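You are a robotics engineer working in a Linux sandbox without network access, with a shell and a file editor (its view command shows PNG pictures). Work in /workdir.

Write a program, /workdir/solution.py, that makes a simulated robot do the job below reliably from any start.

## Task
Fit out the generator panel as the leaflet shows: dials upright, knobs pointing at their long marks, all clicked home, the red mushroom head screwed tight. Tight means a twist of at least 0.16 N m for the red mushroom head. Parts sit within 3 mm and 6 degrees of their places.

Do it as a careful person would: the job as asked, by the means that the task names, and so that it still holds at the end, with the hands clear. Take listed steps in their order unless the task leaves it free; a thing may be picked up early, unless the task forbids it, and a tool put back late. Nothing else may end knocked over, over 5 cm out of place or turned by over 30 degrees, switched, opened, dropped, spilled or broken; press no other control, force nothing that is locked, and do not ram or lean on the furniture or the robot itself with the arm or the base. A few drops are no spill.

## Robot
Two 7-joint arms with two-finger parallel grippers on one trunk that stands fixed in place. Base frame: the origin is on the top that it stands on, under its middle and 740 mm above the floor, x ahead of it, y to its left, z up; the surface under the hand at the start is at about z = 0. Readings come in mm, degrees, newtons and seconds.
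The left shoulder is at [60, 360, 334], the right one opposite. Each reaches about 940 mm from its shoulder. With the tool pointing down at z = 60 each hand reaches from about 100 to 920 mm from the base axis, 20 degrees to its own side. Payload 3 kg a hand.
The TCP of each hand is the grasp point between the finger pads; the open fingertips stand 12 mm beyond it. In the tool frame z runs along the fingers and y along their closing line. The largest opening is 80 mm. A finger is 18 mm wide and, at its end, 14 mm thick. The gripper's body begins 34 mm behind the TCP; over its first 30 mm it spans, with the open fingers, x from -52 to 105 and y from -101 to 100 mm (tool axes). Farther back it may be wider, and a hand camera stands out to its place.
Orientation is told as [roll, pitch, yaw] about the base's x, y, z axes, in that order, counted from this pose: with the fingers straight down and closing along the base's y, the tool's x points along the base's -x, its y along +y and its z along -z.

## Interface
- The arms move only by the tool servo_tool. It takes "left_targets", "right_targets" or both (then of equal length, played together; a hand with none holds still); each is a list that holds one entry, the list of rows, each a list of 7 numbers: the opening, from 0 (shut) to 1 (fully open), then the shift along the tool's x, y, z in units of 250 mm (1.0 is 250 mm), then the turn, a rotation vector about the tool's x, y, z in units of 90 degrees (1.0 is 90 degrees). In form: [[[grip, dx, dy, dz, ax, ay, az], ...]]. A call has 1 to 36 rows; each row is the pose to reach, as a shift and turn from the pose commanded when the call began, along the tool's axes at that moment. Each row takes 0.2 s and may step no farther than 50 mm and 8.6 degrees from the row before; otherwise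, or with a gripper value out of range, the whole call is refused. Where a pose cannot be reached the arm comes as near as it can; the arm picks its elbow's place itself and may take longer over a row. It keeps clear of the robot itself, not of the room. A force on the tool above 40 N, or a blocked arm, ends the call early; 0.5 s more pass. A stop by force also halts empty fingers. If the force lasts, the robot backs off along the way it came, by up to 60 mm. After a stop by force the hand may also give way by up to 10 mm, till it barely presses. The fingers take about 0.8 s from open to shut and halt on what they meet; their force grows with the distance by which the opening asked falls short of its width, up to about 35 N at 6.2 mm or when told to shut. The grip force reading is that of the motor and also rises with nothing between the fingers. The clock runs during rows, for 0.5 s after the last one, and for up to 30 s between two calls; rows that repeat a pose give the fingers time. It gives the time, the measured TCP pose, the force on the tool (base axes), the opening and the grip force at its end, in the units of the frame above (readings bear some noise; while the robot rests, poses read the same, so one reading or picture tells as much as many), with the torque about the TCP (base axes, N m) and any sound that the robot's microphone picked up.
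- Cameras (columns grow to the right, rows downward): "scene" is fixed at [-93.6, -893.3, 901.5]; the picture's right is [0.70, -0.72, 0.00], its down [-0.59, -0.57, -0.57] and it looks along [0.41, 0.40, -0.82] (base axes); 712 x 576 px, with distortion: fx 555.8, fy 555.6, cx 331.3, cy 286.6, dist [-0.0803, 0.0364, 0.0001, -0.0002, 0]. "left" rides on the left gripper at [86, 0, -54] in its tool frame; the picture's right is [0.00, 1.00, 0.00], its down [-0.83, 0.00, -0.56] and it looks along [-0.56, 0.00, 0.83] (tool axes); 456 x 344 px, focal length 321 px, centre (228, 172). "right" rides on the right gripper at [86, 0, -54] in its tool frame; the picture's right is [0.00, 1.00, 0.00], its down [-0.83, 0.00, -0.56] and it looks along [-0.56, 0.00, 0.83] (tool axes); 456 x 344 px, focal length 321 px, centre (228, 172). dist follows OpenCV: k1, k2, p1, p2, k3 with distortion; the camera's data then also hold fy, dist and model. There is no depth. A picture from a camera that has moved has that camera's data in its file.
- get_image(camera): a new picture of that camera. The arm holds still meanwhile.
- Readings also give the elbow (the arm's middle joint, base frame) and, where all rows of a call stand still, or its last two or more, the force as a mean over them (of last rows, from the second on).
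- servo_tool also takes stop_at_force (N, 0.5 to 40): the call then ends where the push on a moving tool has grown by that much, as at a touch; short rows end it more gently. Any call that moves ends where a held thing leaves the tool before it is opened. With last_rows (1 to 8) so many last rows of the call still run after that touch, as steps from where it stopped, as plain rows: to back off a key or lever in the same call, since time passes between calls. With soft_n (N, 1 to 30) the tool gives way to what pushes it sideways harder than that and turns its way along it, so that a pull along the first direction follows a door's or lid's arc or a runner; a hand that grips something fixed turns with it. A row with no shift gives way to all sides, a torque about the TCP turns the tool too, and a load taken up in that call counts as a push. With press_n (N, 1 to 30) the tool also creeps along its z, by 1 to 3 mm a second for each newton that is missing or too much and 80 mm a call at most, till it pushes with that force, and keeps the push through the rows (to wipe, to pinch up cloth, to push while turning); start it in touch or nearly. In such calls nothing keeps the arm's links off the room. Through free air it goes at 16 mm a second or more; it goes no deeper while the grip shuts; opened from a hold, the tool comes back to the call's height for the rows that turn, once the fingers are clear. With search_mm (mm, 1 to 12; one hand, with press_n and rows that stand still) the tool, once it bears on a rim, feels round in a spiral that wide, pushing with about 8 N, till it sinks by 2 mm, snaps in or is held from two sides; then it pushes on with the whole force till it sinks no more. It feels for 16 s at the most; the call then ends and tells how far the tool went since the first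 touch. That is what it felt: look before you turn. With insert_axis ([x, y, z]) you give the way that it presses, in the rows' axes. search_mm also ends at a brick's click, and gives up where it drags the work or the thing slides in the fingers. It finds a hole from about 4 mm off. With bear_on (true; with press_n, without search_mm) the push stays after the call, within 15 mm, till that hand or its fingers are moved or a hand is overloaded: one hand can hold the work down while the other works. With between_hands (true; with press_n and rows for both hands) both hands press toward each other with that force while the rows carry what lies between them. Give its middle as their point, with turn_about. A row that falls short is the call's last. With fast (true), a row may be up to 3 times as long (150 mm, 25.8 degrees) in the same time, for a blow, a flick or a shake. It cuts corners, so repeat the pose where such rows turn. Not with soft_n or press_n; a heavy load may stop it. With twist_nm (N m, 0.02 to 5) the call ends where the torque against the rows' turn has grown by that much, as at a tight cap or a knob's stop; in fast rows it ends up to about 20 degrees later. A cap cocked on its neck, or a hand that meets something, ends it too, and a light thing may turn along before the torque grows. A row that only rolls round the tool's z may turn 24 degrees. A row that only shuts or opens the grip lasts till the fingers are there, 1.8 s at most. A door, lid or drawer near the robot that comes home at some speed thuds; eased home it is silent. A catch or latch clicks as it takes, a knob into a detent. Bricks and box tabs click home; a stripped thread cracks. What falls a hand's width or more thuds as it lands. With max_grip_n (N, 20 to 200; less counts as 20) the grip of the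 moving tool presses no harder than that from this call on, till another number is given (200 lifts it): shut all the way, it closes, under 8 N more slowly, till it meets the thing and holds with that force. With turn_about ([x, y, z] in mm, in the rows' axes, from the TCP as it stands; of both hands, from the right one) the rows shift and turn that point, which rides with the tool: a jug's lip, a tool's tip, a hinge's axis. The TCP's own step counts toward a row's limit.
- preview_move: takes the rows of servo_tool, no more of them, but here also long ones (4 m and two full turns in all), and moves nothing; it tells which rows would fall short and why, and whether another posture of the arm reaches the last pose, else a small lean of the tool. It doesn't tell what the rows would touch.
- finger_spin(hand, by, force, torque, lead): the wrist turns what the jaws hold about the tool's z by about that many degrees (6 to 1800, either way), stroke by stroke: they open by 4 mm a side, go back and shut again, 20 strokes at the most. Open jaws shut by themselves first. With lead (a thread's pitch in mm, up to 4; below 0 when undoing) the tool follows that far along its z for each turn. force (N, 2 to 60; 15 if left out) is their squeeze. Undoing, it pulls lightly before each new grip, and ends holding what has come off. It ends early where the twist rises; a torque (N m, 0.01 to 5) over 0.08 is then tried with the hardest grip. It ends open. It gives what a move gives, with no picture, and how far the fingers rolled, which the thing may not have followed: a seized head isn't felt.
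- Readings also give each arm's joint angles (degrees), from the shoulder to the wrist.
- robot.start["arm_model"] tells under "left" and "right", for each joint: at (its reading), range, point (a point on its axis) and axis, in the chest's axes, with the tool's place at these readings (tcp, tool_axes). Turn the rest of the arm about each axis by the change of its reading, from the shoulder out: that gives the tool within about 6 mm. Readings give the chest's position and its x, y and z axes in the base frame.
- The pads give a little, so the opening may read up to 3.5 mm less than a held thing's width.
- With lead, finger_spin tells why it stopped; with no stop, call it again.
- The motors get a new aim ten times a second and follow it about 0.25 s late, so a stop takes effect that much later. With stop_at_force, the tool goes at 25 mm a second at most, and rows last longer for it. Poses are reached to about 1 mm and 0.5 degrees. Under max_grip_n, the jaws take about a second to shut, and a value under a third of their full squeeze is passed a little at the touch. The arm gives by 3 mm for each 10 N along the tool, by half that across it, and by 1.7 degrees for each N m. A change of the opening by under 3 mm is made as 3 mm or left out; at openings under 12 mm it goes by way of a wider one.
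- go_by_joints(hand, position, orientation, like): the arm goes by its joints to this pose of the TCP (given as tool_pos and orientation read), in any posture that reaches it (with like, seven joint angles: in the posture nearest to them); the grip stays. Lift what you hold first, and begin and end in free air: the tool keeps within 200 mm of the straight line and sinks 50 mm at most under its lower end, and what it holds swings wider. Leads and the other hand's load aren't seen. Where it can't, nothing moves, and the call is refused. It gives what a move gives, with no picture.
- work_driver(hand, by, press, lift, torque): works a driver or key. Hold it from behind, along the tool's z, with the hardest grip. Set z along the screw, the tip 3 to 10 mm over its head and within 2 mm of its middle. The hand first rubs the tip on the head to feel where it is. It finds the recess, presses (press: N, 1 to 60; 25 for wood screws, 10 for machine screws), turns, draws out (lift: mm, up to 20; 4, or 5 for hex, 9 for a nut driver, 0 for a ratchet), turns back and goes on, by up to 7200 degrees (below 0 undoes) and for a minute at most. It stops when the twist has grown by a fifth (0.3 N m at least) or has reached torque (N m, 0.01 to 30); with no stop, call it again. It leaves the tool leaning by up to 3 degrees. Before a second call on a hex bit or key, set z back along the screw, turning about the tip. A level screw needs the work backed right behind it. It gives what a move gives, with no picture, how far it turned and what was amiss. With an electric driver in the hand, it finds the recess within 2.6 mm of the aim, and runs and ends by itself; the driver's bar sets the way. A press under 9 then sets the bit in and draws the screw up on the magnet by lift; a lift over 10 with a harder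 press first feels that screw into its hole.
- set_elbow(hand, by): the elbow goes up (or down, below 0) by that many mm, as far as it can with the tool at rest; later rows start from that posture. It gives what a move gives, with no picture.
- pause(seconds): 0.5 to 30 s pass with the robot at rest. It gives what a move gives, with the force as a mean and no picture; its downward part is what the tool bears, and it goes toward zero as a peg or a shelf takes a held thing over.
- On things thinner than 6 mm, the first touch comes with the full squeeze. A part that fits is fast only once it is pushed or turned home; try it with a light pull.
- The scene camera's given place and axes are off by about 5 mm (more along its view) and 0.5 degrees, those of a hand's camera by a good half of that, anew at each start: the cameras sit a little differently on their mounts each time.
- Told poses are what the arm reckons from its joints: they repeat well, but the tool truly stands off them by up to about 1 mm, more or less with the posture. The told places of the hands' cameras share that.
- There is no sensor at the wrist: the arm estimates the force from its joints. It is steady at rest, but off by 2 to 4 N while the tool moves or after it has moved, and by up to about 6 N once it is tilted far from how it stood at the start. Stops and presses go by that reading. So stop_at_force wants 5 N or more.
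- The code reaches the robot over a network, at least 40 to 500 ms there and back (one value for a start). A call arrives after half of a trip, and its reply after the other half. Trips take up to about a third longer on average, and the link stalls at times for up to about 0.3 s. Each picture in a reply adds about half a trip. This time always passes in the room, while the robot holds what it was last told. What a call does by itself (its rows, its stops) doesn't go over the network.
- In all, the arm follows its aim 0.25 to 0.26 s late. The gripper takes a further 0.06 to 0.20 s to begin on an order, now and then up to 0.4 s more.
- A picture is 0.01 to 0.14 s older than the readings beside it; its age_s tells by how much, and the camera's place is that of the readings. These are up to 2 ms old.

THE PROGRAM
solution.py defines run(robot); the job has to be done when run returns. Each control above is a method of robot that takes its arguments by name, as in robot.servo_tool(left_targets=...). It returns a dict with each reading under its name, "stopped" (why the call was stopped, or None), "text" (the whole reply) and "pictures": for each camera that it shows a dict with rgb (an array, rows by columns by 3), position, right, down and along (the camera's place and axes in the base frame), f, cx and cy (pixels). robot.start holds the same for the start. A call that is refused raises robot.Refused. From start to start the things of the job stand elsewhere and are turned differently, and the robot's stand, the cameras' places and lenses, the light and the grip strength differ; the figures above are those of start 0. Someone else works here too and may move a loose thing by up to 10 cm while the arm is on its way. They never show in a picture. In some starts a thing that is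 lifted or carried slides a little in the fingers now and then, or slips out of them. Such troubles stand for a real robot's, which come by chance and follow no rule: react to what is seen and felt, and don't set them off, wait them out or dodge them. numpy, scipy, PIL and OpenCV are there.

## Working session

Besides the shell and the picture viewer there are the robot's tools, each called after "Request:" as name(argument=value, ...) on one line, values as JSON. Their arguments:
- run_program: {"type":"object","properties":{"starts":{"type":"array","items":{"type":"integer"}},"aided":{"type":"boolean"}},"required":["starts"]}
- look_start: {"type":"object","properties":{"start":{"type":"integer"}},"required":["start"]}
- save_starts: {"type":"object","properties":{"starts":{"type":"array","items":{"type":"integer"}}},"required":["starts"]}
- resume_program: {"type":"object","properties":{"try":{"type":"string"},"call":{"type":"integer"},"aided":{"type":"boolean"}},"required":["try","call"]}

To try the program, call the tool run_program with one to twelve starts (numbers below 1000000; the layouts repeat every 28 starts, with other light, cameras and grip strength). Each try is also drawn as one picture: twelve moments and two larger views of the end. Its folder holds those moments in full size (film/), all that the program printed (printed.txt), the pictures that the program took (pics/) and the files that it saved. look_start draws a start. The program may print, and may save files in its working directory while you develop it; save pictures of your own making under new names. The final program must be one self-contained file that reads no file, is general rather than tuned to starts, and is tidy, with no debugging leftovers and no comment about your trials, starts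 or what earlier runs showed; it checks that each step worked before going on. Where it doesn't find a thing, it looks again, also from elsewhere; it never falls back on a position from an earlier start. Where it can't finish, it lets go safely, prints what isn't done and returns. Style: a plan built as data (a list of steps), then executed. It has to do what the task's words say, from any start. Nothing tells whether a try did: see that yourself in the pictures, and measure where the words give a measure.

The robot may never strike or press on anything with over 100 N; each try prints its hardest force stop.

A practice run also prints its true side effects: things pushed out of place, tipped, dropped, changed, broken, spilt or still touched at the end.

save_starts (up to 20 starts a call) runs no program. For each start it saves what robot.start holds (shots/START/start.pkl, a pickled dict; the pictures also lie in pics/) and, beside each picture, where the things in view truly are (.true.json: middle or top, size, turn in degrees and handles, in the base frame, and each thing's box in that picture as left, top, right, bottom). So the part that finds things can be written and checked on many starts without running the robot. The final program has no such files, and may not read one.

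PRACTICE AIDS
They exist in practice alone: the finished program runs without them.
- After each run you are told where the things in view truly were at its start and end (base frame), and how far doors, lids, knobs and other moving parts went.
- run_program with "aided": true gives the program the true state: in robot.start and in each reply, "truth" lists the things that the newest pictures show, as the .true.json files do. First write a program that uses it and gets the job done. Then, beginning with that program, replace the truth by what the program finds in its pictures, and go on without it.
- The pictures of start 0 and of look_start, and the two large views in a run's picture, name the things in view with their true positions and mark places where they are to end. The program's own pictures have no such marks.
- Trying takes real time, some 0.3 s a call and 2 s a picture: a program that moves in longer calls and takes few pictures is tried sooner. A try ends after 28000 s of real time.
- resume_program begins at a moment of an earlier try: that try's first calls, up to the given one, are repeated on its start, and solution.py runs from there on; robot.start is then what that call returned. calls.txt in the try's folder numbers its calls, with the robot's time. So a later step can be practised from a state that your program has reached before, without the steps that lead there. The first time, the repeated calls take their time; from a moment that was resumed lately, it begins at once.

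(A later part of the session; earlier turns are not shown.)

```bash
cd /workdir; cat src/50_arm.py src/55_scene.py
```

```text
# ---------------------------------------------------------------- moving an arm

class Trouble(Exception):
    """Something did not go as planned."""


class Refusal(Trouble):
    """The robot would not do a move."""


class Slip(Trouble):
    """The load has left the fingers."""


class GiveUp(Exception):
    """A step cannot be finished."""


class Arm:
    """One arm with its hand and camera. `readings` holds the robot's latest reply, which the arms share."""

    def __init__(self, robot, side, readings):
        self.robot, self.side, self.readings = robot, side, readings
        self.chain = Chain(robot.start, side)
        self.asked = min(self.opening, FULL_OPENING)
        self.mount, self.white, self.calibrated = np.zeros(6), 160.0, False
        self.part, self.held = None, None     # what the hand holds, and its pose in the tool's axes
        self.span = 0.0                       # how wide that is between the fingers
        self.failures = []                    # tool poses that the arm did not get to

    @property
    def pose(self):
        R = turn('xyz', self.readings[self.side + '_orientation']) @ TOOL_DOWN
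        return Pose(np.array(self.readings[self.side + '_tool_pos'], float), R)

    @property
    def opening(self):
        return self.readings[self.side + '_gripper_width']

    @property
    def joints(self):
        return np.array(self.readings[self.side + '_joint angles'], float)

    @property
    def force(self):
        return np.array(self.readings[self.side + '_contact_force'], float)

    def call(self, control, **arguments):
        try:
            reply = getattr(self.robot, control)(**arguments)
        except self.robot.Refused as refusal:
            raise Refusal(f'{control} was refused: {refusal}') from None
        self.readings.update(reply)
        if self.part and not self.asked:
            self.check_hold()
        return reply

    def holds(self):
        return -4 < self.opening - self.span < 7

    def check_hold(self):
        """Notes where the load is, so that the search for it begins there if it has slipped out."""
        part = self.part
        part.pose = self.pose * self.held
        if not self.holds():
            part.lost, self.part = True, None
            raise Slip(f'the {part.name} slipped out of the fingers')

    def rows(self, poses, step):
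        """The rows that take the tool through these poses along straight lines, `step` mm a row."""
        changes = [np.zeros(6)]
        for pose in poses:
            change = self.pose.inverse() * pose
            goal = np.r_[change.p, Rotation.from_matrix(change.R).as_rotvec(degrees=True)]
            distance, angle = np.linalg.norm((goal - changes[-1]).reshape(2, 3), axis=1)
            count = int(np.clip(np.ceil(max(distance / step, angle / 7)), 1, 34 // len(poses)))
            changes += list(np.linspace(changes[-1], goal, count + 1)[1:])
        return [[self.asked / FULL_OPENING, *(change / np.repeat([250, 90], 3)).tolist()] for change in changes[1:]]

    def play(self, rows, **options):
        return self.call('servo_tool', **{self.side + '_targets': [rows]}, **options)

    def move(self, *poses, step=25.0, rest=0, **options):
        rows = self.rows(poses, step)
        return self.play(rows + rows[-1:] * rest, **options)

    def roll(self, degrees, **options):
        """Turns the tool about its own axis."""
        count = int(np.ceil(abs(degrees) / 18))
        return self.play([[self.asked / FULL_OPENING, 0, 0, 0, 0, 0, degrees * (k + 1) / count / 90] for k in range(count)],
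                         **options)

    def spin(self, **options):
        """Turns the load stroke by stroke, which leaves the fingers open."""
        self.asked = self.span + PLAY
        reply = self.call('finger_spin', hand=self.side, **options)
        self.asked = self.opening
        return reply

    def off(self, pose):
        """How far the tool is from a pose, in mm and degrees."""
        return np.linalg.norm(self.pose.p - pose.p), angle_of(self.pose.R.T @ pose.R)

    def arrive(self, pose, **options):
        """Moves through what should be free air."""
        reply = self.move(pose, **options)
        distance, angle = self.off(pose)
        if reply['stopped'] or distance > 4 or angle > 3:
            raise Trouble(f'the {self.side} hand stopped {distance:.0f} mm short: {reply["stopped"]}')

    def can_reach(self, pose):
        reply = self.call('preview_move', **{self.side + '_targets': [self.rows([pose], 25)]})
        return 'every row is in reach' in reply['text']

    def costs(self, ground, poses, opening, from_above=True):
        """What each of these tool poses costs: dear near one where the arm has failed, barred where it has twice."""
        blame = np.zeros(len(poses))
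        for failure in self.failures:
            apart = np.linalg.norm([pose.p - failure.p for pose in poses], axis=1)
            turned = np.degrees(Rotation.from_matrix([failure.R.T @ pose.R for pose in poses]).magnitude())
            blame += np.exp(-(apart / 50) ** 2 - (turned / 18) ** 2)
        return reach_costs(self.chain, ground, poses, opening, from_above) + np.where(blame < 1.3, 25 * blame, np.inf)

    @contextmanager
    def aiming_at(self, pose):
        """Whatever keeps the arm from this pose counts against it in later choices."""
        try:
            yield
        except Trouble as trouble:
            if not isinstance(trouble, Slip):
                self.failures.append(pose)
            raise

    def joints_for(self, pose):
        joints, room = self.chain.inverse(pose.p[None], pose.R[None])
        if room[0] < 0:
            raise Trouble(f'the {self.side} arm cannot reach {pose.p.round()}')
        return joints[0]

    def room_to_roll(self, pose):
        return self.chain.high[6] - self.chain.inverse(pose.p[None], pose.R[None])[0][0, 6]

    def swing(self, *poses):
        """Goes through poses by the joints, which keeps the arm in the postures that were planned."""
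        for pose in poses:
            reply = self.call('go_by_joints', hand=self.side, position=pose.p.tolist(), like=self.joints_for(pose).tolist(),
                              orientation=Rotation.from_matrix(pose.R @ TOOL_DOWN).as_euler('xyz', degrees=True).tolist())
            distance, angle = self.off(pose)
            if reply['stopped'] or distance > 6 or angle > 4:
                raise Trouble(f'the {self.side} arm stopped {distance:.0f} mm short: {reply["stopped"]}')

    def rise(self):
        """Straight up from among the things, then on to the travelling height."""
        if self.pose.p[2] < HOVER - 10:
            self.move(self.pose.shifted(UP * min(APPROACH, HOVER - self.pose.p[2])),
                      Pose(self.chain.above(self.pose.p), self.pose.R), step=18)

    def set_opening(self, opening):
        if abs(opening - self.asked) > 1:
            self.asked = float(min(opening, FULL_OPENING))
            self.move(self.pose)

    def look(self):
        return View(self.call('get_image', camera=self.side)['pictures'][self.side], self.mount, self.white)


# ---------------------------------------------------------------- what is known of the table

ARM_FOOT = stack(circle, 'body', (180, 0), (130, 140), (130, 400))
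ARM_KEEP_OUT = stack(circle, 'body', (200, 0), (200, 146)) + stack(circle, 'body', (130, 146), (130, 420))
MAST = stack(circle, 'body', (130, 0), (130, 900))
WALL = block((730, 800), (-950, 550), (0, 2000))
NEXT_JOB = block((-150, 400), (590, 1100), (0, 60)) + block((-150, 400), (770, 1100), (0, 260))     # from the panel
LEAFLET_STAND = sum((block((x, 200), (-213, 213), (0, min(266, (x + 5) * 1.73))) for x in range(-3, 156, 4)), [])


class Scene:
    def __init__(self, parts, arms):
        self.parts, self.arms = parts, arms
        self.panel = self.leaflet = None
        self.bare = np.zeros(Ground.CELLS, bool)        # seen as bare table
        self.clutter = np.zeros(Ground.CELLS, bool)     # seen under something that is not part of the job
        self.table = []                                 # points that are sure to be on the table

    def home(self, part, panel=None):
        """The pose in which a part is to end."""
        return (panel or self.panel) * Pose.upright(*part.place, part.kind.home)

    def ahead(self, part):
        """The scene as it will be when a part's turn comes."""
        later, count = copy(self), self.parts.index(part)
        later.parts = [replace(done, pose=self.home(done), mounted=True) for done in self.parts[:count]] + self.parts[count:]
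        return later

    def loose(self):
        held = [arm.part for arm in self.arms]
        return [part for part in self.parts if not part.mounted and part not in held]

    def placed(self, parts):
        return [(part.shape, part.pose) for part in parts if part.pose is not None]

    def on_panel(self, without=None):
        """The stud, the shafts and what has been mounted, but for the place of one part."""
        posts = [(SHAFT if part.kind is KNOB else STUD, self.panel * Pose.upright(*part.place)) for part in self.parts
                 if part.kind in (KNOB, COLLAR) and (without is None or part.place != without.place)]
        return posts + [([piece for piece in part.shape if piece[2][0, 2] + part.kind.home > 0], part.pose)
                        for part in self.parts if part.mounted and part is not without]

    def ground(self, without=None, ignoring=()):
        """What the hands have to keep clear of while they handle one part."""
        things = [(ARM_KEEP_OUT, Pose.upright(*arm.chain.base)) for arm in self.arms] + [(MAST + WALL, Pose.upright(0, 0))]
        if self.panel is not None:
            things += [(PANEL_BOX + PANEL_LUGS + NEXT_JOB, self.panel)] + self.on_panel(without)
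        if self.leaflet is not None:
            things.append((LEAFLET_STAND, Pose.upright(*self.leaflet.p, self.leaflet.yaw)))
        things += self.placed(part for part in self.loose() if part is not without and part not in ignoring)
        return Ground(things, self.clutter & ~self.bare, self.arms[0].chain.shoulder)

    def in_the_way(self, view, arm):
        """The pixels where the hand, its load, or what stands on the panel may hide the panel's top."""
        things = [(fingers(arm.opening), arm.pose)] + self.on_panel()
        return cover(view, things + ([(arm.part.shape, arm.pose * arm.held)] if arm.part else []), 5)

    def search(self, view, arm, on_panel=False):
        """Prepares a search for the loose parts on the table, or for one that has fallen on the panel."""
        expected = paint(np.zeros(view.size[::-1], np.uint8), view, PANEL_LUGS, self.panel, UNKNOWN)
        for shape, pose in [(PANEL_BOX + PANEL_PRINT, self.panel)] + self.on_panel():
            paint(expected, view, shape, pose)
        others = [(ARM_FOOT[:1], Pose.upright(*each.chain.base)) for each in self.arms]
        others += [(stack(circle, 'body', (130, 0), (130, 120)), Pose.upright(0, 0)), (LEAFLET_SHEET, self.leaflet)]
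        expected[cover(view, others, 3) | cover(view, [(fingers(arm.opening), arm.pose)], 5)] = UNKNOWN
        if not on_panel:
            expected[cover(view, [(PANEL_BOX[1:], self.panel)]) | self.in_the_way(view, arm)] = UNKNOWN
        return Search(view, expected, PANEL_HEIGHT * on_panel)

    def chart(self, search):
        """Notes where a picture shows bare table, and where clutter."""
        pixels = search.view.project(Ground.middles()).astype(np.float32)
        for cells, shown in ((self.bare, search.bare), (self.clutter, search.clutter)):
            cells |= cv2.remap(shown.astype(np.uint8), pixels[..., 0], pixels[..., 1], cv2.INTER_NEAREST) > 0

    def elsewhere(self, search, part):
        """Sightings of a part away from its known pose. A lost one may lie anywhere, even in its place on the panel."""
        found = search.standing(part) + (search.toppled(part) if part.lost else [])
        found = [sighting for sighting in found if sighting.seen > 0.9 and part.may_be_at(sighting.pose.p)]
        if not search.level:
            return [each for each in found if each.convinces(1.2) and (each.pose.tilt < 1 or each.edges > 0.72)]
        over = [each for each in found if (abs(self.panel.inverse()(each.pose.p)[:2]) < PANEL_SIZE / 2).all()]
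        return [each for each in over if each.convinces(0.8)] + search.sunk(part, self.home(part))

    def review(self, search):
        """Brings the loose parts' poses up to date from one picture; gives the parts that it shows."""
        expected = [search.near(part, part.pose) for part in self.loose() if part.pose is not None and not part.lost]
        known = [sighting for sighting in expected if sighting.confirms()]
        search.rule_out([(sighting.part.shape, sighting.pose) for sighting in known]
                        + self.placed(sighting.part for sighting in expected if sighting.seen <= 0.6))
        others = [part for part in self.loose() if part not in [sighting.part for sighting in known]
                  and (part.lost or not search.level)]
        shown = known + share_out([sighting for part in others for sighting in self.elsewhere(search, part)])
        for sighting in expected:
            sighting.part.lost = sighting.refutes()
        for sighting in shown:
            if sighting.seen > 0.8:
                part = sighting.part
                part.pose, part.lost = sighting.pose, False
                part.tilt = round(part.pose.tilt) if part.pose.tilt > 45 else 0
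        return [sighting.part for sighting in shown]

    def free_spots(self, part, count):
        """Bare places on the table, well clear of everything, where the right arm grasps at ease."""
        hull = cv2.convexHull(Ground.cells(np.array(self.table))[:, ::-1].astype(np.int32))
        free = (cv2.fillConvexPoly(np.zeros(Ground.CELLS, np.uint8), hull, 1) > 0) & (self.ground(part).height == 0)
        room = cv2.distanceTransform(free.astype(np.uint8), cv2.DIST_L2, 5) * Ground.CELL - part.kind.size / 2
        seen = cv2.blur(self.bare.astype(np.float32), (25, 25))
        middles = Ground.middles()
        distance = np.linalg.norm(middles - self.arms[0].chain.base, axis=2)
        if not part.tilt:
            room[np.linalg.norm(middles[..., :2] - part.spot[:2], axis=2) < 70] = 0
        merit = np.where((room > 15) & (seen > 0.8), np.minimum(room, 80) - 0.5 * abs(distance - 380), -np.inf)
        spots = []
        while len(spots) < count and np.isfinite(merit.max()):
            spots.append(middles[np.unravel_index(merit.argmax(), merit.shape)])
            merit[np.linalg.norm(middles - spots[-1], axis=2) < 60] = -np.inf
        return spots


# ---------------------------------------------------------------- choosing grasps

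YAW_STEP = 7.5
YAWS = np.arange(0, 360, YAW_STEP)
LEANS = np.arange(-25.0, 60.1, 5)
RELAY_COST = {'right': 9.0, 'left': 11.0}


@dataclass(frozen=True)
class Manner:
    """How a grasp departs from the plain one. The part comes partly into line with the fingers as they shut."""
    roll: float = 0.0
    skew: float = 0.0
    lift: float = 0.0

    @property
    def cost(self):
        return (self.roll / 8) ** 2 + abs(self.skew) / 8 + abs(self.lift) / 3

    def opening(self, kind):
        return kind.width * (1 + np.sin(np.radians(abs(self.skew)))) + PLAY + abs(self.roll) / 4

    def suits(self, kind):
        tip = kind.finger_tips[0] + self.lift + kind.width / 2 * np.sin(np.radians(abs(self.roll)))
        return tip <= kind.finger_tips[1] and (kind.square or not self.skew)


PLAIN = Manner()
MANNERS = sorted((Manner(roll, skew, lift) for roll in (0, 8, -8, 14, -14, 20, -20)
                  for skew in (0, 8, -8, 15, -15) for lift in (0, -2, 3)), key=lambda manner: manner.cost)


@dataclass
class Grasp:
    cost: float
    arm: Arm = None
    tool: Pose = None        # in the part's axes, before the fingers shut
    held: Pose = None        # the part in the tool's axes, once they have
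    span: float = 0.0        # of the part between the fingers
    opening: float = 0.0
    direct: bool = False     # whether the part goes on to the panel in this grasp


def tip_depth(lean):
    """How far the fingers reach below the TCP."""
    return 12 * np.cos(np.radians(lean)) + 9 * abs(np.sin(np.radians(lean)))


def tool_on(kind, yaw, lean, manner=PLAIN):
    """The tool's pose in the axes of an upright part."""
    return tool_pose([0, 0, kind.finger_tips[0] + tip_depth(lean) + manner.lift], yaw + manner.skew, lean, manner.roll)


@lru_cache(maxsize=None)
def tools_on(kind, manner, any_yaw):
    usable = np.flatnonzero((YAWS % 90 == 0) | any_yaw)
    return usable, [tool_on(kind, YAWS[k], lean, manner) for k in usable for lean in LEANS]


def grasp_costs(arm, ground, kind, pose, manner=PLAIN, any_yaw=False):
    """The costs of all grasps of an upright part at this pose, by yaw and lean."""
    usable, tools = tools_on(kind, manner, any_yaw or not kind.square)
    cost = np.full((len(YAWS), len(LEANS)), np.inf)
    cost[usable] = arm.costs(ground, [pose * tool for tool in tools], manner.opening(kind)).reshape(len(usable), -1)
    return cost


def alike(kind):
    """The turns about its axis that leave a part looking the same."""
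    return np.arange(0, 360, kind.symmetry or YAW_STEP)


def mounting_costs(scene, ground, part):
    """What it costs to mount a part with each grasp, turned as suits that grasp best."""
    least, best, most = part.kind.leans
    cost = grasp_costs(scene.arms[0], ground, part.kind, scene.home(part))
    cost = np.min([np.roll(cost, int(round(yaw / YAW_STEP)), 0) for yaw in alike(part.kind)], 0)
    return cost + np.where((LEANS >= least) & (LEANS <= most), ((LEANS - best) / 12) ** 2, np.inf)


def awkwardness(scene, part, spot, yaws, tilt=0):
    """How ill a part, set down at a spot with these yaws, suits the right arm's next grasp.

    One that is left lying can best be stood up if it points along the arm.
    """
    chain, home = scene.arms[0].chain, scene.home(part)
    if tilt > part.kind.steady:
        return (wrapped(yaws - chain.bearing(spot), 180) / 15) ** 2
    ideal = home.yaw + chain.bearing(spot) - chain.bearing(home.p)
    misfit = wrapped(yaws - ideal, 90 if part.kind.square else part.kind.symmetry or 1)
    return np.minimum((misfit / 25) ** 2, 8) * (not part.tilt)


def relay_costs(scene, ground, arm, part):
    """What it costs an arm to set a part down in a better place with each grasp."""
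    cost = np.full((len(YAWS), len(LEANS)), np.inf)
    for spot in scene.free_spots(part, 3):
        there = grasp_costs(arm, ground, part.kind, Pose.upright(*spot), any_yaw=True)
        for k, extra in enumerate(awkwardness(scene, part, spot, YAWS)):
            cost = np.minimum(cost, np.roll(there, -k, 0) + extra)
    return cost + RELAY_COST[arm.side] + (LEANS / 35) ** 2


def landings(scene, part, count, yaws):
    """Poses in which a part may be let go on the table, and their costs. One that has toppled is turned up by steps."""
    tilts = {0: 0}
    if part.tilt:
        tilts = {tilt: tilt / 3 for tilt in range(0, part.kind.steady + 1, 10)} | {part.tilt: 30}
    if part.tilt == 180:
        tilts |= {90: 12, 105: 15}
    rests = {tilt: part.lying(tilt) for tilt in tilts}
    found = [(Pose.upright(*spot, yaw) * rests[tilt], cost + k + awkwardness(scene, part, spot, yaw, tilt))
             for k, spot in enumerate(scene.free_spots(part, count)) for yaw in yaws for tilt, cost in tilts.items()]
    return [pose for pose, _ in found], np.array([cost for _, cost in found])


def righting_grasp(scene, ground, part):
    """The cheapest grasp by which a toppled part can be stood up, or at least be laid down in a better place."""
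    kind, rest, best = part.kind, part.lying(part.tilt), Grasp(np.inf)
    holds = [(yaw, rest([0, 0, kind.finger_tips[0] + 4]), kind.width) for yaw in (0, 180)]
    if 75 < part.tilt < 105:
        holds += [(yaw, rest(part.middle), kind.height + 1) for yaw in (90, 270)]
    turns = [0, 12, -12] if part.tilt < 180 else range(0, 360, 90 if kind.square else 15)
    frames = [Pose.upright(*part.spot, part.pose.yaw + turned) for turned in turns]
    askew = np.abs(turns) / 2 * (part.tilt < 180)
    ends, extra = landings(scene, part, 2, YAWS[::3])
    for (yaw, point, span), arm, lean in product(holds if ends else (), scene.arms, np.arange(-35, 61, 5)):
        tool, opening = tool_pose(point, yaw, lean), span + PLAY + 5
        tool = tool.shifted(-6 * tool.R[:, 2])
        tool = tool.at_height(max(tool.p[2], tip_depth(lean) + 3))
        cost = arm.costs(ground, [frame * tool for frame in frames], opening) + RELAY_COST[arm.side] + askew
        if cost.min() + extra.min() < best.cost:
            held = tool.inverse() * rest
            cost += np.min(arm.costs(ground, [end * held.inverse() for end in ends], opening) + extra)
            if cost.min() < best.cost:
                best = Grasp(cost.min(), arm, part.pose.inverse() * frames[cost.argmin()] * tool, held, span, opening)
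    return best


def choose_grasp(scene, part, ignoring=(), direct=True):
    """The cheapest grasp by which a part gets on to the panel, or else to a place from which it can."""
    ground, kind = scene.ground(part, ignoring), part.kind
    if part.tilt:
        return righting_grasp(scene, ground, part)
    best = Grasp(np.inf)

    def cheapest(arm, manner, onward, is_direct):
        if best.cost <= onward.min() + manner.cost or not manner.suits(kind):
            return best
        cost = grasp_costs(arm, ground, kind, part.pose, manner) + onward + manner.cost
        k, j = np.unravel_index(cost.argmin(), cost.shape)
        held = tool_on(kind, YAWS[k], LEANS[j], Manner(manner.roll / 2, manner.skew / 2, manner.lift)).inverse()
        tool = tool_on(kind, YAWS[k], LEANS[j], manner)
        found = Grasp(cost[k, j], arm, tool, held, kind.width, manner.opening(kind), is_direct)
        return found if found.cost < best.cost else best

    if direct:
        best = cheapest(scene.arms[0], PLAIN, mounting_costs(scene, ground, part), True)
    for arm in scene.arms:
        if best.cost > RELAY_COST[arm.side]:
            onward = relay_costs(scene, ground, arm, part)
            for manner in MANNERS:
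                best = cheapest(arm, manner, onward, False)
    return best
```

```bash
cd /workdir; cat src/60_look.py src/80_plan.py; cat dev/debug.py
```

```text
# ---------------------------------------------------------------- getting about and looking round

PARKING = {'left': (320, 200, 560, 30), 'right': (244, 89, 760, FACING)}            # from each arm's base, and yaw
PANEL_SEARCH = ((330, -350), (330, -200), (330, -500))
CALIBRATION_VIEWS = ((270, 25, 60), (270, 34, 0), (270, 25, -60), (200, 8, 0))      # distance, lean, yaw
SURVEY_ROUNDS = (((-140, 260), (110, 260), (70, 0), (100, -240), (-140, -240)),     # from the panel's middle
                 ((0, -330), (-60, -170), (-60, 190), (0, 400), (150, 170), (-150, 400)))


def camera_on(target, distance, yaw, lean):
    """The tool's pose in which its camera looks at a point."""
    tool = tool_pose((0, 0, 0), yaw, lean)
    return tool.shifted(target - tool(CAMERA([0, 0, distance])))


def way_is_clear(ground, arm, start, end):
    """Whether the arm, its hand and its load keep well off things while the joints turn from one posture to another."""
    postures = np.linspace(start, end, 25)[1:-1]
    positions, R = arm.chain.forward(postures)[:2]
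    load = [arm.held(skin(arm.part.shape))] if arm.part else []
    points = np.vstack([HAND_SKIN[::3], skin(fingers(arm.opening))] + load)
    placed = positions[:, None] + points @ R.transpose(0, 2, 1)
    return (ground.gap(placed, 3).min() > 0 and ground.gap(placed[3:-3], 15).min() > 15
            and ground.arm_clear(arm.chain, postures).all())


def travel(scene, arm, pose):
    """Takes a hand through the air to a pose at or above the travelling height."""
    arm.rise()
    if max(arm.off(pose)) < 2:
        return
    ground, goal = scene.ground(), arm.joints_for(pose)
    highs = [tool_pose(arm.chain.base + turn('z', bearing) @ [380, 0, 340], bearing, 10)
             for bearing in (arm.chain.bearing(arm.pose.p), arm.chain.bearing(pose.p))]
    for stops in ([], highs[:1], highs[1:]):
        postures = [arm.joints] + [arm.joints_for(stop) for stop in stops] + [goal]
        if all(way_is_clear(ground, arm, *leg) for leg in zip(postures, postures[1:])):
            with suppress(Refusal):
                return arm.swing(*stops, pose)
    arm.swing(*highs, pose)


def parking(arm):
    *place, yaw = PARKING[arm.side]
    return tool_pose(arm.chain.base + place, yaw, 0)


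def make_way(scene, arm):
    """Parks the other arm."""
    for other in scene.arms:
        if other is not arm:
            travel(scene, other, parking(other))


def look_at(scene, arm, target, distance, lean=34, yaw=None):
    """A picture of a point, taken as nearly from the wished place as the arm can manage."""
    yaw = arm.chain.bearing(target) if yaw is None else yaw
    changes = np.array([(nearer, turned, tipped) for nearer in (0, 50) for turned in range(-90, 91, 15)
                        for tipped in range(-40, 21, 10)])
    poses = [camera_on(target, distance - nearer, yaw + turned, lean + tipped) for nearer, turned, tipped in changes]
    extra = np.where([pose.p[2] < HOVER - 5 for pose in poses], np.inf, ((changes / [25, 20, 8]) ** 2).sum(1))
    for _ in range(5):
        cost = arm.costs(scene.ground(), poses, FULL_OPENING) + extra
        if np.isinf(cost.min()):
            break
        with suppress(Trouble), arm.aiming_at(poses[cost.argmin()]):
            travel(scene, arm, poses[cost.argmin()])
            return arm.look()
    raise Trouble(f'the {arm.side} camera cannot get a view of {target.round()}')


def clear_the_view(scene):
    """Lifts the left hand off the work and parks it."""
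    left = scene.arms[1]
    left.move(left.pose.at_height(parking(left).p[2]))
    left.move(parking(left), step=40)
    travel(scene, left, parking(left))


def calibrate_camera(scene, arm, doubt):
    """Learns from the panel's print how a hand's camera sits on its mount; gives the panel's pose."""
    views, hidden = [], []
    target = scene.panel([0, 120 if arm.side == 'left' else 0, 0])
    for distance, lean, yaw in CALIBRATION_VIEWS:
        with suppress(Trouble):
            views.append(look_at(scene, arm, target, distance, lean, arm.chain.bearing(target) + yaw))
            hidden.append(scene.in_the_way(views[-1], arm))
    if len(views) < 2:
        raise Trouble(f'the {arm.side} camera gets too few views of the panel')
    panel, mount, error = calibrate(views, hidden, scene.panel, doubt)
    if error > 0.5:
        raise Trouble(f'the pictures of the panel disagree by {error:.1f} pixels')
    arm.mount, arm.calibrated = mount, True
    arm.white = arm.white * light_on_panel(views, panel)
    return panel


def locate_panel(scene):
    right = scene.arms[0]
    for spot in PANEL_SEARCH:
        scene.panel = find_panel(look_at(scene, right, np.array([*spot, PANEL_HEIGHT]), 420))
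        if scene.panel is not None:
            scene.panel = calibrate_camera(scene, right, doubt=20)
            scene.table = [arm.chain.base for arm in scene.arms] + list(scene.panel(PANEL_BOX[0][1]))
            return
    raise Trouble('the panel is not in sight')


def locate_leaflet(scene):
    """The leaflet stands behind the panel, where the hands have to keep off it."""
    for aside in (0, 90, -90):
        view = look_at(scene, scene.arms[0], scene.panel([260, aside, 80]), 430, lean=-8, yaw=scene.panel.yaw)
        scene.leaflet = find_leaflet(view, scene.panel)
        if scene.leaflet is not None:
            return
    raise Trouble('the leaflet is not in sight')


def search_from_above(scene, target, distance):
    right = scene.arms[0]
    make_way(scene, right)
    right.set_opening(FULL_OPENING)
    search = scene.search(look_at(scene, right, target * [1, 1, 0], distance), right)
    scene.chart(search)
    return search


def survey(scene):
    """Finds the loose parts on the table."""
    searches, sightings = [], []
    between = (scene.panel.p + scene.arms[0].chain.base) / 2
    for spots in SURVEY_ROUNDS:
        for target in [between] + [scene.panel([*spot, 0]) for spot in spots]:
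            with suppress(Trouble):
                searches.append(search_from_above(scene, target, 400))
                sightings += [sighting for part in scene.loose() for sighting in searches[-1].standing(part)]
        found = [sighting for sighting in share_out([weighed(sighting, searches) for sighting in sightings])
                 if sighting.convinces(0.8)]
        for sighting in found:
            sighting.part.pose = sighting.pose
            scene.table.append(sighting.pose.p)
        if len(found) == len(scene.loose()):
            break


def locate(scene, part):
    """Looks for a part that is not where it was: round that place first, then all over the table and the panel."""
    part.lost, believed = True, part.pose
    near = [] if part.pose is None else [(part.spot + [x, y, 0], 330) for x, y in
                                         ((0, 0), (0, 110), (0, -110), (-110, 0), (90, 0))]
    for target, distance in near + [(scene.panel([*spot, 0]), 400) for spot in sum(SURVEY_ROUNDS, ())]:
        with suppress(Trouble):
            search = search_from_above(scene, target, distance)
            if part in scene.review(search) or part in scene.review(scene.search(search.view, scene.arms[0], True)):
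                part.stayed = believed is not None and np.linalg.norm(part.pose.p - believed.p) < 3
                return
    part.pose, part.lost = None, False
    raise GiveUp(f'the {part.name} is not in sight')


# ---------------------------------------------------------------- the plan

def withdraw(scene):
    """Sets down whatever the hands still hold, and parks them."""
    for _ in range(3):
        with suppress(Trouble):
            empty_hands(scene)
    for arm in scene.arms:
        make_way(scene, arm)


@dataclass
class Step:
    name: str
    action: callable
    vital: bool = False      # nothing can go on without it


def make_plan(scene):
    fittings = [Step(f'fit the {part.name}', partial(fit_part, part=part)) for part in scene.parts]
    last_meter = max(k for k, part in enumerate(scene.parts) if part.kind is METER)
    return [Step('park the left arm', clear_the_view),
            Step('find the panel', locate_panel, vital=True),
            Step('find the leaflet', locate_leaflet, vital=True),
            Step('find the parts', survey),
            *fittings[:last_meter],
            Step('free the parts that are hemmed in', free_hemmed_in),
            *fittings[last_meter:],
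            Step('take the hands away', withdraw)]


def run(robot):
    readings = dict(robot.start)
    scene = Scene(leaflet_steps(), [Arm(robot, side, readings) for side in ('right', 'left')])
    plan = make_plan(scene)
    for number, step in enumerate(plan):
        try:
            step.action(scene)
        except Exception as trouble:
            print(f'Not done: {step.name}: {trouble}')
            if step.vital:
                print('Not begun:', ', '.join(later.name for later in plan[number + 1:]))
                return


# ================= DEBUG (dev only)
import time as _time, pickle as _pickle, traceback as _tb
np.set_printoptions(precision=1, suppress=True, linewidth=200)
_D = dict(n=0, truth={}, t0=_time.time(), log=None, scene=None, pic=0)
_TN={'black meter':'black panel meter','grey meter':'grey panel meter','white meter':'white panel meter','yellow collar':'yellow stop collar','red mushroom head':'red mushroom head','black knob':'black pointer knob','blue knob':'blue pointer knob'}
for _c in('white','yellow','green','blue','red'): _TN[_c+' lamp']=_c+' pilot lamp'
for _c in('green','red','black'): _TN[_c+' button']='square '+_c+' pushbutton'
def _log(*a):
    if _D['log'] is None: _D['log'] = open('log.txt', 'w')
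    print('[%3d %4.0fs]' % (_D['n'], _time.time() - _D['t0']), *a, file=_D['log'], flush=True)
_print = print
def print(*a, **k):
    _print(*a, **k)
    if 'file' not in k: _log('PRINT', *a)
    if str(a[0]).startswith('Not done'): _log(_tb.format_exc())
def _desc(pose):
    y, r, l = Rotation.from_matrix(pose.R @ TOOL_DOWN).as_euler('ZXY', degrees=True)
    return '%s y%.1f l%.1f r%.1f' % (pose.p, y, l, r)
_call = Arm.call
def _call2(self, control, **a):
    _D['n'] += 1
    try: r = _call(self, control, **a)
    except Trouble as e:
        _log('  ', self.side[0], control, 'REFUSED', e); raise
    opts = {k: (np.round(v, 1) if k != 'hand' else '') for k, v in a.items() if 'targets' not in k and k not in ('camera', 'hand', 'position', 'orientation', 'like')}
    extra = [l for l in r["text"].split("\n") if "joints allow" not in l and not l.startswith(('left_', 'right_', 'chest', 't:', 'truth', 'stopped')) and l.strip()]
    for x in r.get('truth') or []:
        old = _D.setdefault('at', {}).get(x['name']); c = np.array(x['centre']); held = [a.part.name for a in _D['scene'].arms if a.part]
        if old is not None and np.linalg.norm(c - old) > 2.5 and x['name'] not in [_TN[h] for h in held] and old[2] < 25 and c[2] < 25: _log('MOVED', x['name'], old, c, x['tilt'])
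        _D['at'][x['name']] = c if x['name'] not in [_TN[h] for h in held] else None
    for h in [a.part.name for a in _D['scene'].arms if a.part]: _D.setdefault('at', {})[_TN[h]] = None
    if control == 'get_image':
        _D['pic'] += 1
        _D['truth'] = {x['name']: x for x in r.get('truth') or []}
        sc = _D['scene']
        _pickle.dump(dict(pic=r['pictures'][self.side], truth=_D['truth'], side=self.side, pose=(self.pose.p, self.pose.R), opening=self.opening,
                          mount=self.mount, white=self.white, part=self.part and self.part.name, held=self.held and (self.held.p, self.held.R),
                          panel=sc.panel and (sc.panel.p, sc.panel.R), leaflet=sc.leaflet and (sc.leaflet.p, sc.leaflet.R),
                          parts={p.name: (p.pose and (p.pose.p, p.pose.R), p.mounted, p.lost) for p in sc.parts}, tilts={p.name: p.tilt for p in sc.parts}), open('p%03d.pkl' % _D['pic'], 'wb'))
        _log('  ', self.side[0], 'PIC p%03d' % _D['pic'])
    elif control == 'preview_move':
        if 'every row is in reach' not in r['text']: _log('  ', self.side[0], 'preview', r['text'][:400].replace('\n', '|'))
    else:
        _log('  ', self.side[0], control[:5], _desc(self.pose), 'w%.1f' % self.opening, 'F', np.array(r[self.side + '_contact_force']), opts or '',
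             'STOP ' + str(r['stopped'])[:70] if r['stopped'] else '', ' | '.join(extra)[:200])
    return r
Arm.call = _call2
def _err(part, pose):
    t = _D['truth'].get(_TN[part.name])
    if not t: return 'no truth'
    mid = pose([0, 0, part.kind.height / 2])
    return 'err %s yaw %.1f tilt %.1f/%s foot %.1f/%s' % (mid - t['centre'], wrapped(pose.yaw - t['yaw'] - 90, part.kind.symmetry or 1e-9), pose.tilt, t['tilt'], pose.p[2], t['foot_top_z'][0])
def _wrap(name, after=None, before=None, owner=None):
    f = getattr(owner, name) if owner else globals()[name]
    def g(*a, **k):
        t = _time.time()
        if before: before(*a, **k)
        r = f(*a, **k)
        if after: _log(name, after(r, *a, **k), '(%.1fs)' % (_time.time() - t))
        return r
    setattr(owner, name, g) if owner else globals().__setitem__(name, g)
_wrap('find_panel', lambda r, *a: r and (r.p, r.yaw))
_wrap('find_leaflet', lambda r, *a: r and (r.p, r.yaw, _D['truth'].get('leaflet', {}).get('centre'), _D['truth'].get('leaflet', {}).get('yaw')))
_wrap('calibrate', lambda r, *a: '%s yaw %.2f mount %s err %.2f' % (r[0].p, r[0].yaw, [round(float(x), 2) for x in r[1]], r[2]))
_wrap('survey', lambda r, sc: '\n' + '\n'.join('     %s %s' % (p.name, p.pose and (p.pose.p, round(p.pose.yaw))) for p in sc.parts))
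_wrap('review', lambda r, sc, se: '; '.join(p.name + (' ' + _err(p, p.pose) if p is _D.get('target') else '') for p in r), owner=Scene)
def _pk(sc, part, g):
    _D['target'] = part
    _log('plan_grasp', '%s cost %.1f %s %s %s tilt %s' % (part.name, g.cost, g.arm.side, _desc(part.pose * g.tool), 'direct' if g.direct else 'RELAY', part.tilt))
_wrap('pick', before=_pk)
_wrap('locate', before=lambda sc, part: (_D.__setitem__('target', part), _log('LOCATE', part.name)))
_wrap('sweep', before=lambda sc, arm, part, way: _log('SWEEP', part.name, _desc(way[2]), _desc(way[-1])))
_wrap('free_hemmed_in', lambda r, sc: '')
_wrap('panel_seen', lambda r, sc, arm, v: 'HELD %s %s; panel shift %s' % (arm.part.name, _err(arm.part, arm.pose * arm.held), r([*arm.part.place, 0]) - sc.panel([*arm.part.place, 0])))
_wrap('load_seen', lambda r, arm, v: _err(arm.part, arm.pose * r))
_wrap('fit_part', before=lambda sc, part: _log('=====', part.name))
_wrap('feel_in', before=lambda *a: _log('FEEL_IN'))
_wrap('make_plan', before=lambda sc: _D.__setitem__('scene', sc))
_run = run
def run(robot):
    _D['t0'] = _time.time()
    try: _run(robot)
    except Exception:
        _log(_tb.format_exc()); raise
    finally: _log('END')
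```

```bash
cd /workdir; cat src/70_handle.py
```

```text
# ---------------------------------------------------------------- picking up and setting down

def go_above(scene, arm, tool):
    with arm.aiming_at(tool):
        travel(scene, arm, Pose(arm.chain.above(tool.p), tool.R))


def come_down(arm, tool, height):
    """From the travelling height to so far over a pose, once it is sure that the arm gets all the way there."""
    with arm.aiming_at(tool):
        arm.arrive(tool.shifted(UP * min(max(height, APPROACH), HOVER - tool.p[2])))
        if not arm.can_reach(tool):
            raise Trouble(f'the {arm.side} arm would fall short')
        if height < APPROACH:
            arm.arrive(tool.shifted(UP * height), step=5, rest=1, stop_at_force=10)


def pick(scene, part, grasp):
    arm = grasp.arm
    make_way(scene, arm)
    if not arm.calibrated:
        calibrate_camera(scene, arm, doubt=0.7)
    planned = part.pose * grasp.tool
    go_above(scene, arm, planned)
    arm.asked = grasp.opening
    come_down(arm, planned, APPROACH)
    shown = part in scene.review(scene.search(arm.look(), arm, on_panel=part.spot[2] > 10))
    if not shown and not part.stayed:
        part.lost = True
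        raise Trouble(f'the {part.name} does not show in its place')
    tool = part.pose * grasp.tool
    if np.linalg.norm(tool.p - planned.p) > 6 or not scene.ground(part).has_room(tool, grasp.opening):
        raise Trouble(f'things have shifted round the {part.name}')
    part.lost, part.stayed, arm.span = True, False, grasp.span
    with arm.aiming_at(tool):
        arm.arrive(tool, step=5, rest=1, stop_at_force=8)
    arm.set_opening(0)
    if not arm.holds():
        arm.set_opening(grasp.opening)
        if not shown:
            part.mirages.append(part.pose.p)
        raise Trouble(f'the fingers missed the {part.name}')
    miss = (tool.p - arm.pose.p) @ tool.R
    arm.part, arm.held, part.lost = part, grasp.held.shifted(miss * [1, 0, 1]), False
    arm.rise()


def cheapest_pose(scene, arm, poses, extra=0.0):
    """Of these poses for the load, the one that the arm brings it to most easily; None if there is none."""
    tools = [pose * arm.held.inverse() for pose in poses]
    cost = arm.costs(scene.ground(arm.part), tools, arm.span + PLAY) + extra if poses else [np.inf]
    return poses[np.argmin(cost)] if np.isfinite(np.min(cost)) else None


def let_go(arm, pose):
    """Opens the fingers and leaves the load in this pose."""
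    arm.part.pose, arm.part.lost = pose, bool(arm.part.tilt)
    arm.set_opening(max(arm.asked, arm.span + PLAY))
    arm.part = None
    arm.rise()


def set_down(scene, arm):
    """Stands the load on a free spot of the table, turned as suits its next grasp."""
    part = arm.part
    pose = cheapest_pose(scene, arm, *landings(scene, part, 5, YAWS))
    if pose is None:
        raise Trouble(f'there is no place to set the {part.name} down')
    tool = pose * arm.held.inverse()
    go_above(scene, arm, tool)
    scene.review(scene.search(arm.look(), arm))
    ground, spot = scene.ground(part), pose(part.middle) * [1, 1, 0]
    if ground.gap(spot, part.kind.size / 2 + 5) < 0 or not ground.has_room(tool, arm.span + PLAY):
        raise Trouble(f'the spot for the {part.name} is no longer free')
    come_down(arm, tool, 12)
    arm.move(tool.shifted(-3 * UP), step=1.5, stop_at_force=6)
    let_go(arm, pose)


# ---------------------------------------------------------------- mounting

STANDOFF = 12.0
FIRST_TURN = 120.0       # by which a thread is started before the fingers first let go


def panel_seen(scene, arm, view):
    """The panel as this picture has it, which takes out the arm's own small errors."""
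    def posed(numbers):
        return scene.panel.nudged(np.r_[numbers[:3], 0, 0, numbers[3]], about=arm.pose.p)

    numbers, share = fit(view, PANEL_PRINT, posed, (0.3, 0.3, 0.2, 0.04), scene.in_the_way(view, arm), (6, 3, 2),
                         finder=panel_edges)
    return posed(numbers) if share > 0.3 else scene.panel


def load_seen(arm, view):
    """How the load is turned in the fingers. The more the picture differs from what was believed, the more it counts."""
    believed = arm.pose * arm.held

    def posed(numbers):
        return believed.nudged(np.r_[numbers[:3], 0, 0, numbers[3]])

    hidden = cover(view, [(fingers(arm.opening), arm.pose)], 3)
    numbers, share = fit(view, arm.part.shape, posed, (0.5, 0.5, 1, 5), hidden, (5, 3, 2, 1.5))
    trust = np.clip(abs(numbers[3]) / 6, 0.3, 0.9) if share > 0.35 else 0
    return arm.held * Pose.upright(0, 0, 0, trust * numbers[3])


def line_up(scene, arm, spin):
    """Brings the load over its place, by sight; gives the tool's pose with the load home."""
    view = arm.look()
    panel = panel_seen(scene, arm, view)
    if arm.part.kind is KNOB:
        arm.held = load_seen(arm, view)
    tool = scene.home(arm.part, panel) * spin * arm.held.inverse()
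    for _ in range(2):
        arm.move(tool.at_height(arm.pose.p[2] - 2), step=3, rest=1)
        if np.linalg.norm((arm.pose.p - tool.p)[:2]) < 0.7:
            break
    return tool


def short_of(arm, tool):
    return arm.pose.p[2] - tool.p[2]


def press(arm, tool, height, step, force):
    """Moves straight down to so far over a pose, or until the push has grown by `force`."""
    return arm.move(tool.shifted(UP * height), step=step, stop_at_force=force)


def feel_in(arm, tool, force):
    """Feels round for the opening from the rim that the load has caught on."""
    return arm.move(arm.pose, rest=3, press_n=force, search_mm=2.5, insert_axis=(-UP @ tool.R).tolist())


def clicked(replies):
    sounds = re.findall(r'snap|pop', ' '.join(reply['text'] for reply in replies))
    return sounds[-1:] == ['snap']


def click_home(arm, tool):
    caught = (arm.part.kind.entry - arm.part.kind.home) * 0.65
    replies = [press(arm, tool, 3, 1.5, 12)]
    if short_of(arm, tool) > caught and not clicked(replies):
        replies.append(feel_in(arm, tool, 12))
        tool = arm.pose.at_height(tool.p[2])
        if short_of(arm, tool) > caught and not clicked(replies):
            return False
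    for force in (22, 30):
        if not clicked(replies):
            replies.append(press(arm, tool, -10, 0.7, force))
        if not clicked(replies):
            arm.move(arm.pose.shifted(3 * UP))
    return clicked(replies)


def lay_on(arm, tool):
    press(arm, tool, -2, 1.5, 8)
    return short_of(arm, tool) < 10


def start_thread(arm, tool):
    """Turns the load on to the stud's thread, and tries with a light pull that it has taken."""
    for by_feel in (False, True):
        press(arm, tool, 0, 1.0, 7)
        if by_feel:
            feel_in(arm, tool, 7)
        arm.roll(FIRST_TURN, press_n=6)
        arm.move(arm.pose.shifted(arm.force * [0.15, 0.15, 0]))
        if arm.move(arm.pose.shifted(5 * UP), step=0.7, stop_at_force=7)['stopped']:
            return True
    return False


def screw_on(arm, tool):
    if not start_thread(arm, tool):
        return False
    for _ in range(6):
        reply = arm.spin(by=1500, lead=1.25, force=20, torque=0.4)
        tight = 'torque' in (reply['stopped'] or '')
        if tight and abs(reply['fingers rolled']) <= 3:
            break
    if not tight:
        arm.set_opening(0)
    return tight


FASTENINGS = {'click': click_home, 'loose': lay_on, 'thread': screw_on}


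def mount(scene, arm):
    """Fits the load to the panel; gives False if it cannot get there in this grasp."""
    part = arm.part
    kind, home = part.kind, scene.home(part)
    poses = [home * Pose.upright(0, 0, 0, yaw) for yaw in alike(kind)]
    if kind.fastening == 'thread':
        poses = [pose for pose in poses if arm.room_to_roll(pose * arm.held.inverse()) > FIRST_TURN + 20]
    pose = cheapest_pose(scene, arm, poses)
    if pose is None:
        return False
    spin, tool = home.inverse() * pose, pose * arm.held.inverse()
    go_above(scene, arm, tool)
    come_down(arm, tool, kind.entry - kind.home + STANDOFF)
    for _ in range(3):
        tool = line_up(scene, arm, spin)
        if FASTENINGS[kind.fastening](arm, tool):
            part.mounted = True
            let_go(arm, pose)
            return True
        over = tool.shifted(UP * (kind.entry - kind.home + STANDOFF))
        arm.move(arm.pose.at_height(over.p[2]), over, step=4)
    return False


# ---------------------------------------------------------------- making room

SWEEP = 100.0


def broom_ways(ground, part, broom):
    """The rows of poses through which a meter, held just off the table, can push a part along with its flat side."""
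    back = part.kind.size * 0.7 + broom.kind.size / 2 + 4
    footprint, load = part.pose(corners_of(part.shape)) * [1, 1, 0], skin(broom.shape)
    for yaw, aside in product(range(0, 360, 10), range(-14, 15, 7)):
        frame = Pose.upright(*part.spot[:2], 7, yaw)
        track = np.vstack([footprint + frame.R[:, 1] * along for along in np.linspace(10, SWEEP, 10)])
        poses = [frame * Pose.upright(aside, along - back) for along in np.linspace(0, SWEEP, 4)]
        if ground.gap(track, 1).min() == 0 and min(ground.gap(pose(load), 1).min() for pose in poses) > 2:
            yield [pose.shifted(UP * part.kind.height) for pose in poses[::-3]] + poses, abs(aside) / 5


def plan_sweep(scene, part, broom):
    """How the left hand takes a meter, and the tool's way by which it then pushes a part out of a narrow place.

    The hand comes in over the place where it will end and passes back over the part.
    """
    left, kind, opening = scene.arms[1], broom.kind, PLAIN.opening(broom.kind)
    ground, round_broom = scene.ground(part, ignoring=[broom]), scene.ground(broom)
    ways = list(broom_ways(ground, part, broom))
    best, best_way = Grasp(np.inf), None
    for side, lean, shift in product((0, 180) if ways else (), range(-25, 26, 5), (0, 12, -12)):
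        grip = tool_on(kind, side, lean).shifted([shift, 0, 0])
        grips = [Pose.upright(0, 0, 0, yaw) * grip for yaw in range(0, 360, 90)]
        taking = left.costs(round_broom, [broom.pose * each for each in grips], opening)
        tools = [[pose * grip for pose in poses] for poses, _ in ways]
        ends = [way[-1] for way in tools]
        cost = left.costs(ground, sum(tools, []), kind.width, from_above=False).reshape(len(ways), -1).max(1)
        cost += left.costs(ground, ends, kind.width) + [extra for _, extra in ways] + taking.min() + abs(shift) / 12
        cost -= np.linalg.norm([end.p - scene.arms[0].chain.base for end in ends], axis=1) / 10
        if cost.min() < best.cost:
            grip = grips[taking.argmin()]
            best, best_way = Grasp(cost.min(), left, grip, grip.inverse(), kind.width, opening), tools[cost.argmin()]
    return best, best_way


def sweep(scene, arm, part, way):
    go_above(scene, arm, way[-1])
    part.lost = True
    try:
        with arm.aiming_at(way[2]):
            arm.arrive(way[0])
            arm.arrive(way[1], step=8, stop_at_force=10)
            arm.arrive(way[2], step=4, stop_at_force=8)
            arm.arrive(way[-1], step=4, stop_at_force=10)
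    except Trouble:
        arm.move(arm.pose.at_height(way[0].p[2]), way[0], step=10)
        raise
    part.pose = part.pose.shifted(0.9 * (way[-1].p - way[2].p))


def make_room(scene, part):
    """For a part that no hand gets at: takes up a neighbour that is in the way, or else pushes the part out."""
    others = [other for other in scene.loose() if other is not part and other.pose is not None]
    for other in others:
        if np.linalg.norm(other.spot - part.spot) < 130 and choose_grasp(scene, part, ignoring=[other]).arm:
            grasp = choose_grasp(scene, other, direct=False)
            if grasp.arm:
                return pick(scene, other, grasp)
    for broom in others:
        if broom.kind is METER and not broom.tilt:
            grasp, way = plan_sweep(scene, part, broom)
            if grasp.arm:
                pick(scene, broom, grasp)
                return sweep(scene, grasp.arm, part, way)
    raise GiveUp(f'no hand can get at the {part.name}')


# ---------------------------------------------------------------- the steps

def persist(scene, part, attempt):
    """Makes attempts at a part, each from whatever state the last one has left, till one says that it is done."""
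    for _ in range(14):
        try:
            empty_hands(scene)
            for other in scene.loose():
                if other.lost and other is not part:
                    with suppress(GiveUp):
                        locate(scene, other)
            if part.lost or part.pose is None:
                locate(scene, part)
            if attempt(scene, part):
                return
        except Trouble as trouble:
            print(f'{part.name}: {trouble}')
    raise GiveUp('too many attempts have failed')


def empty_hands(scene):
    for arm in scene.arms:
        if arm.part:
            set_down(scene, arm)


def try_to_fit(scene, part):
    grasp = choose_grasp(scene, part)
    if not grasp.arm:
        return make_room(scene, part)
    pick(scene, part, grasp)
    return grasp.direct and mount(scene, grasp.arm)


def try_to_free(scene, part):
    if choose_grasp(scene.ahead(part), part, ignoring=scene.loose()).arm:
        return True
    grasp = choose_grasp(scene, part, direct=False)
    return pick(scene, part, grasp) if grasp.arm else make_room(scene, part)


def fit_part(scene, part):
    for under in scene.parts[:scene.parts.index(part)]:
        if under.place == part.place and not under.mounted:
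            raise GiveUp(f'the {under.name} has to go on first')
    persist(scene, part, try_to_fit)


def free_hemmed_in(scene):
    """Moves the parts that no hand would get at in their turn, while there is room and a meter to push them with."""
    for part in scene.loose():
        if part.pose is not None and part.kind is not METER:
            with suppress(GiveUp):
                persist(scene, part, try_to_free)
```

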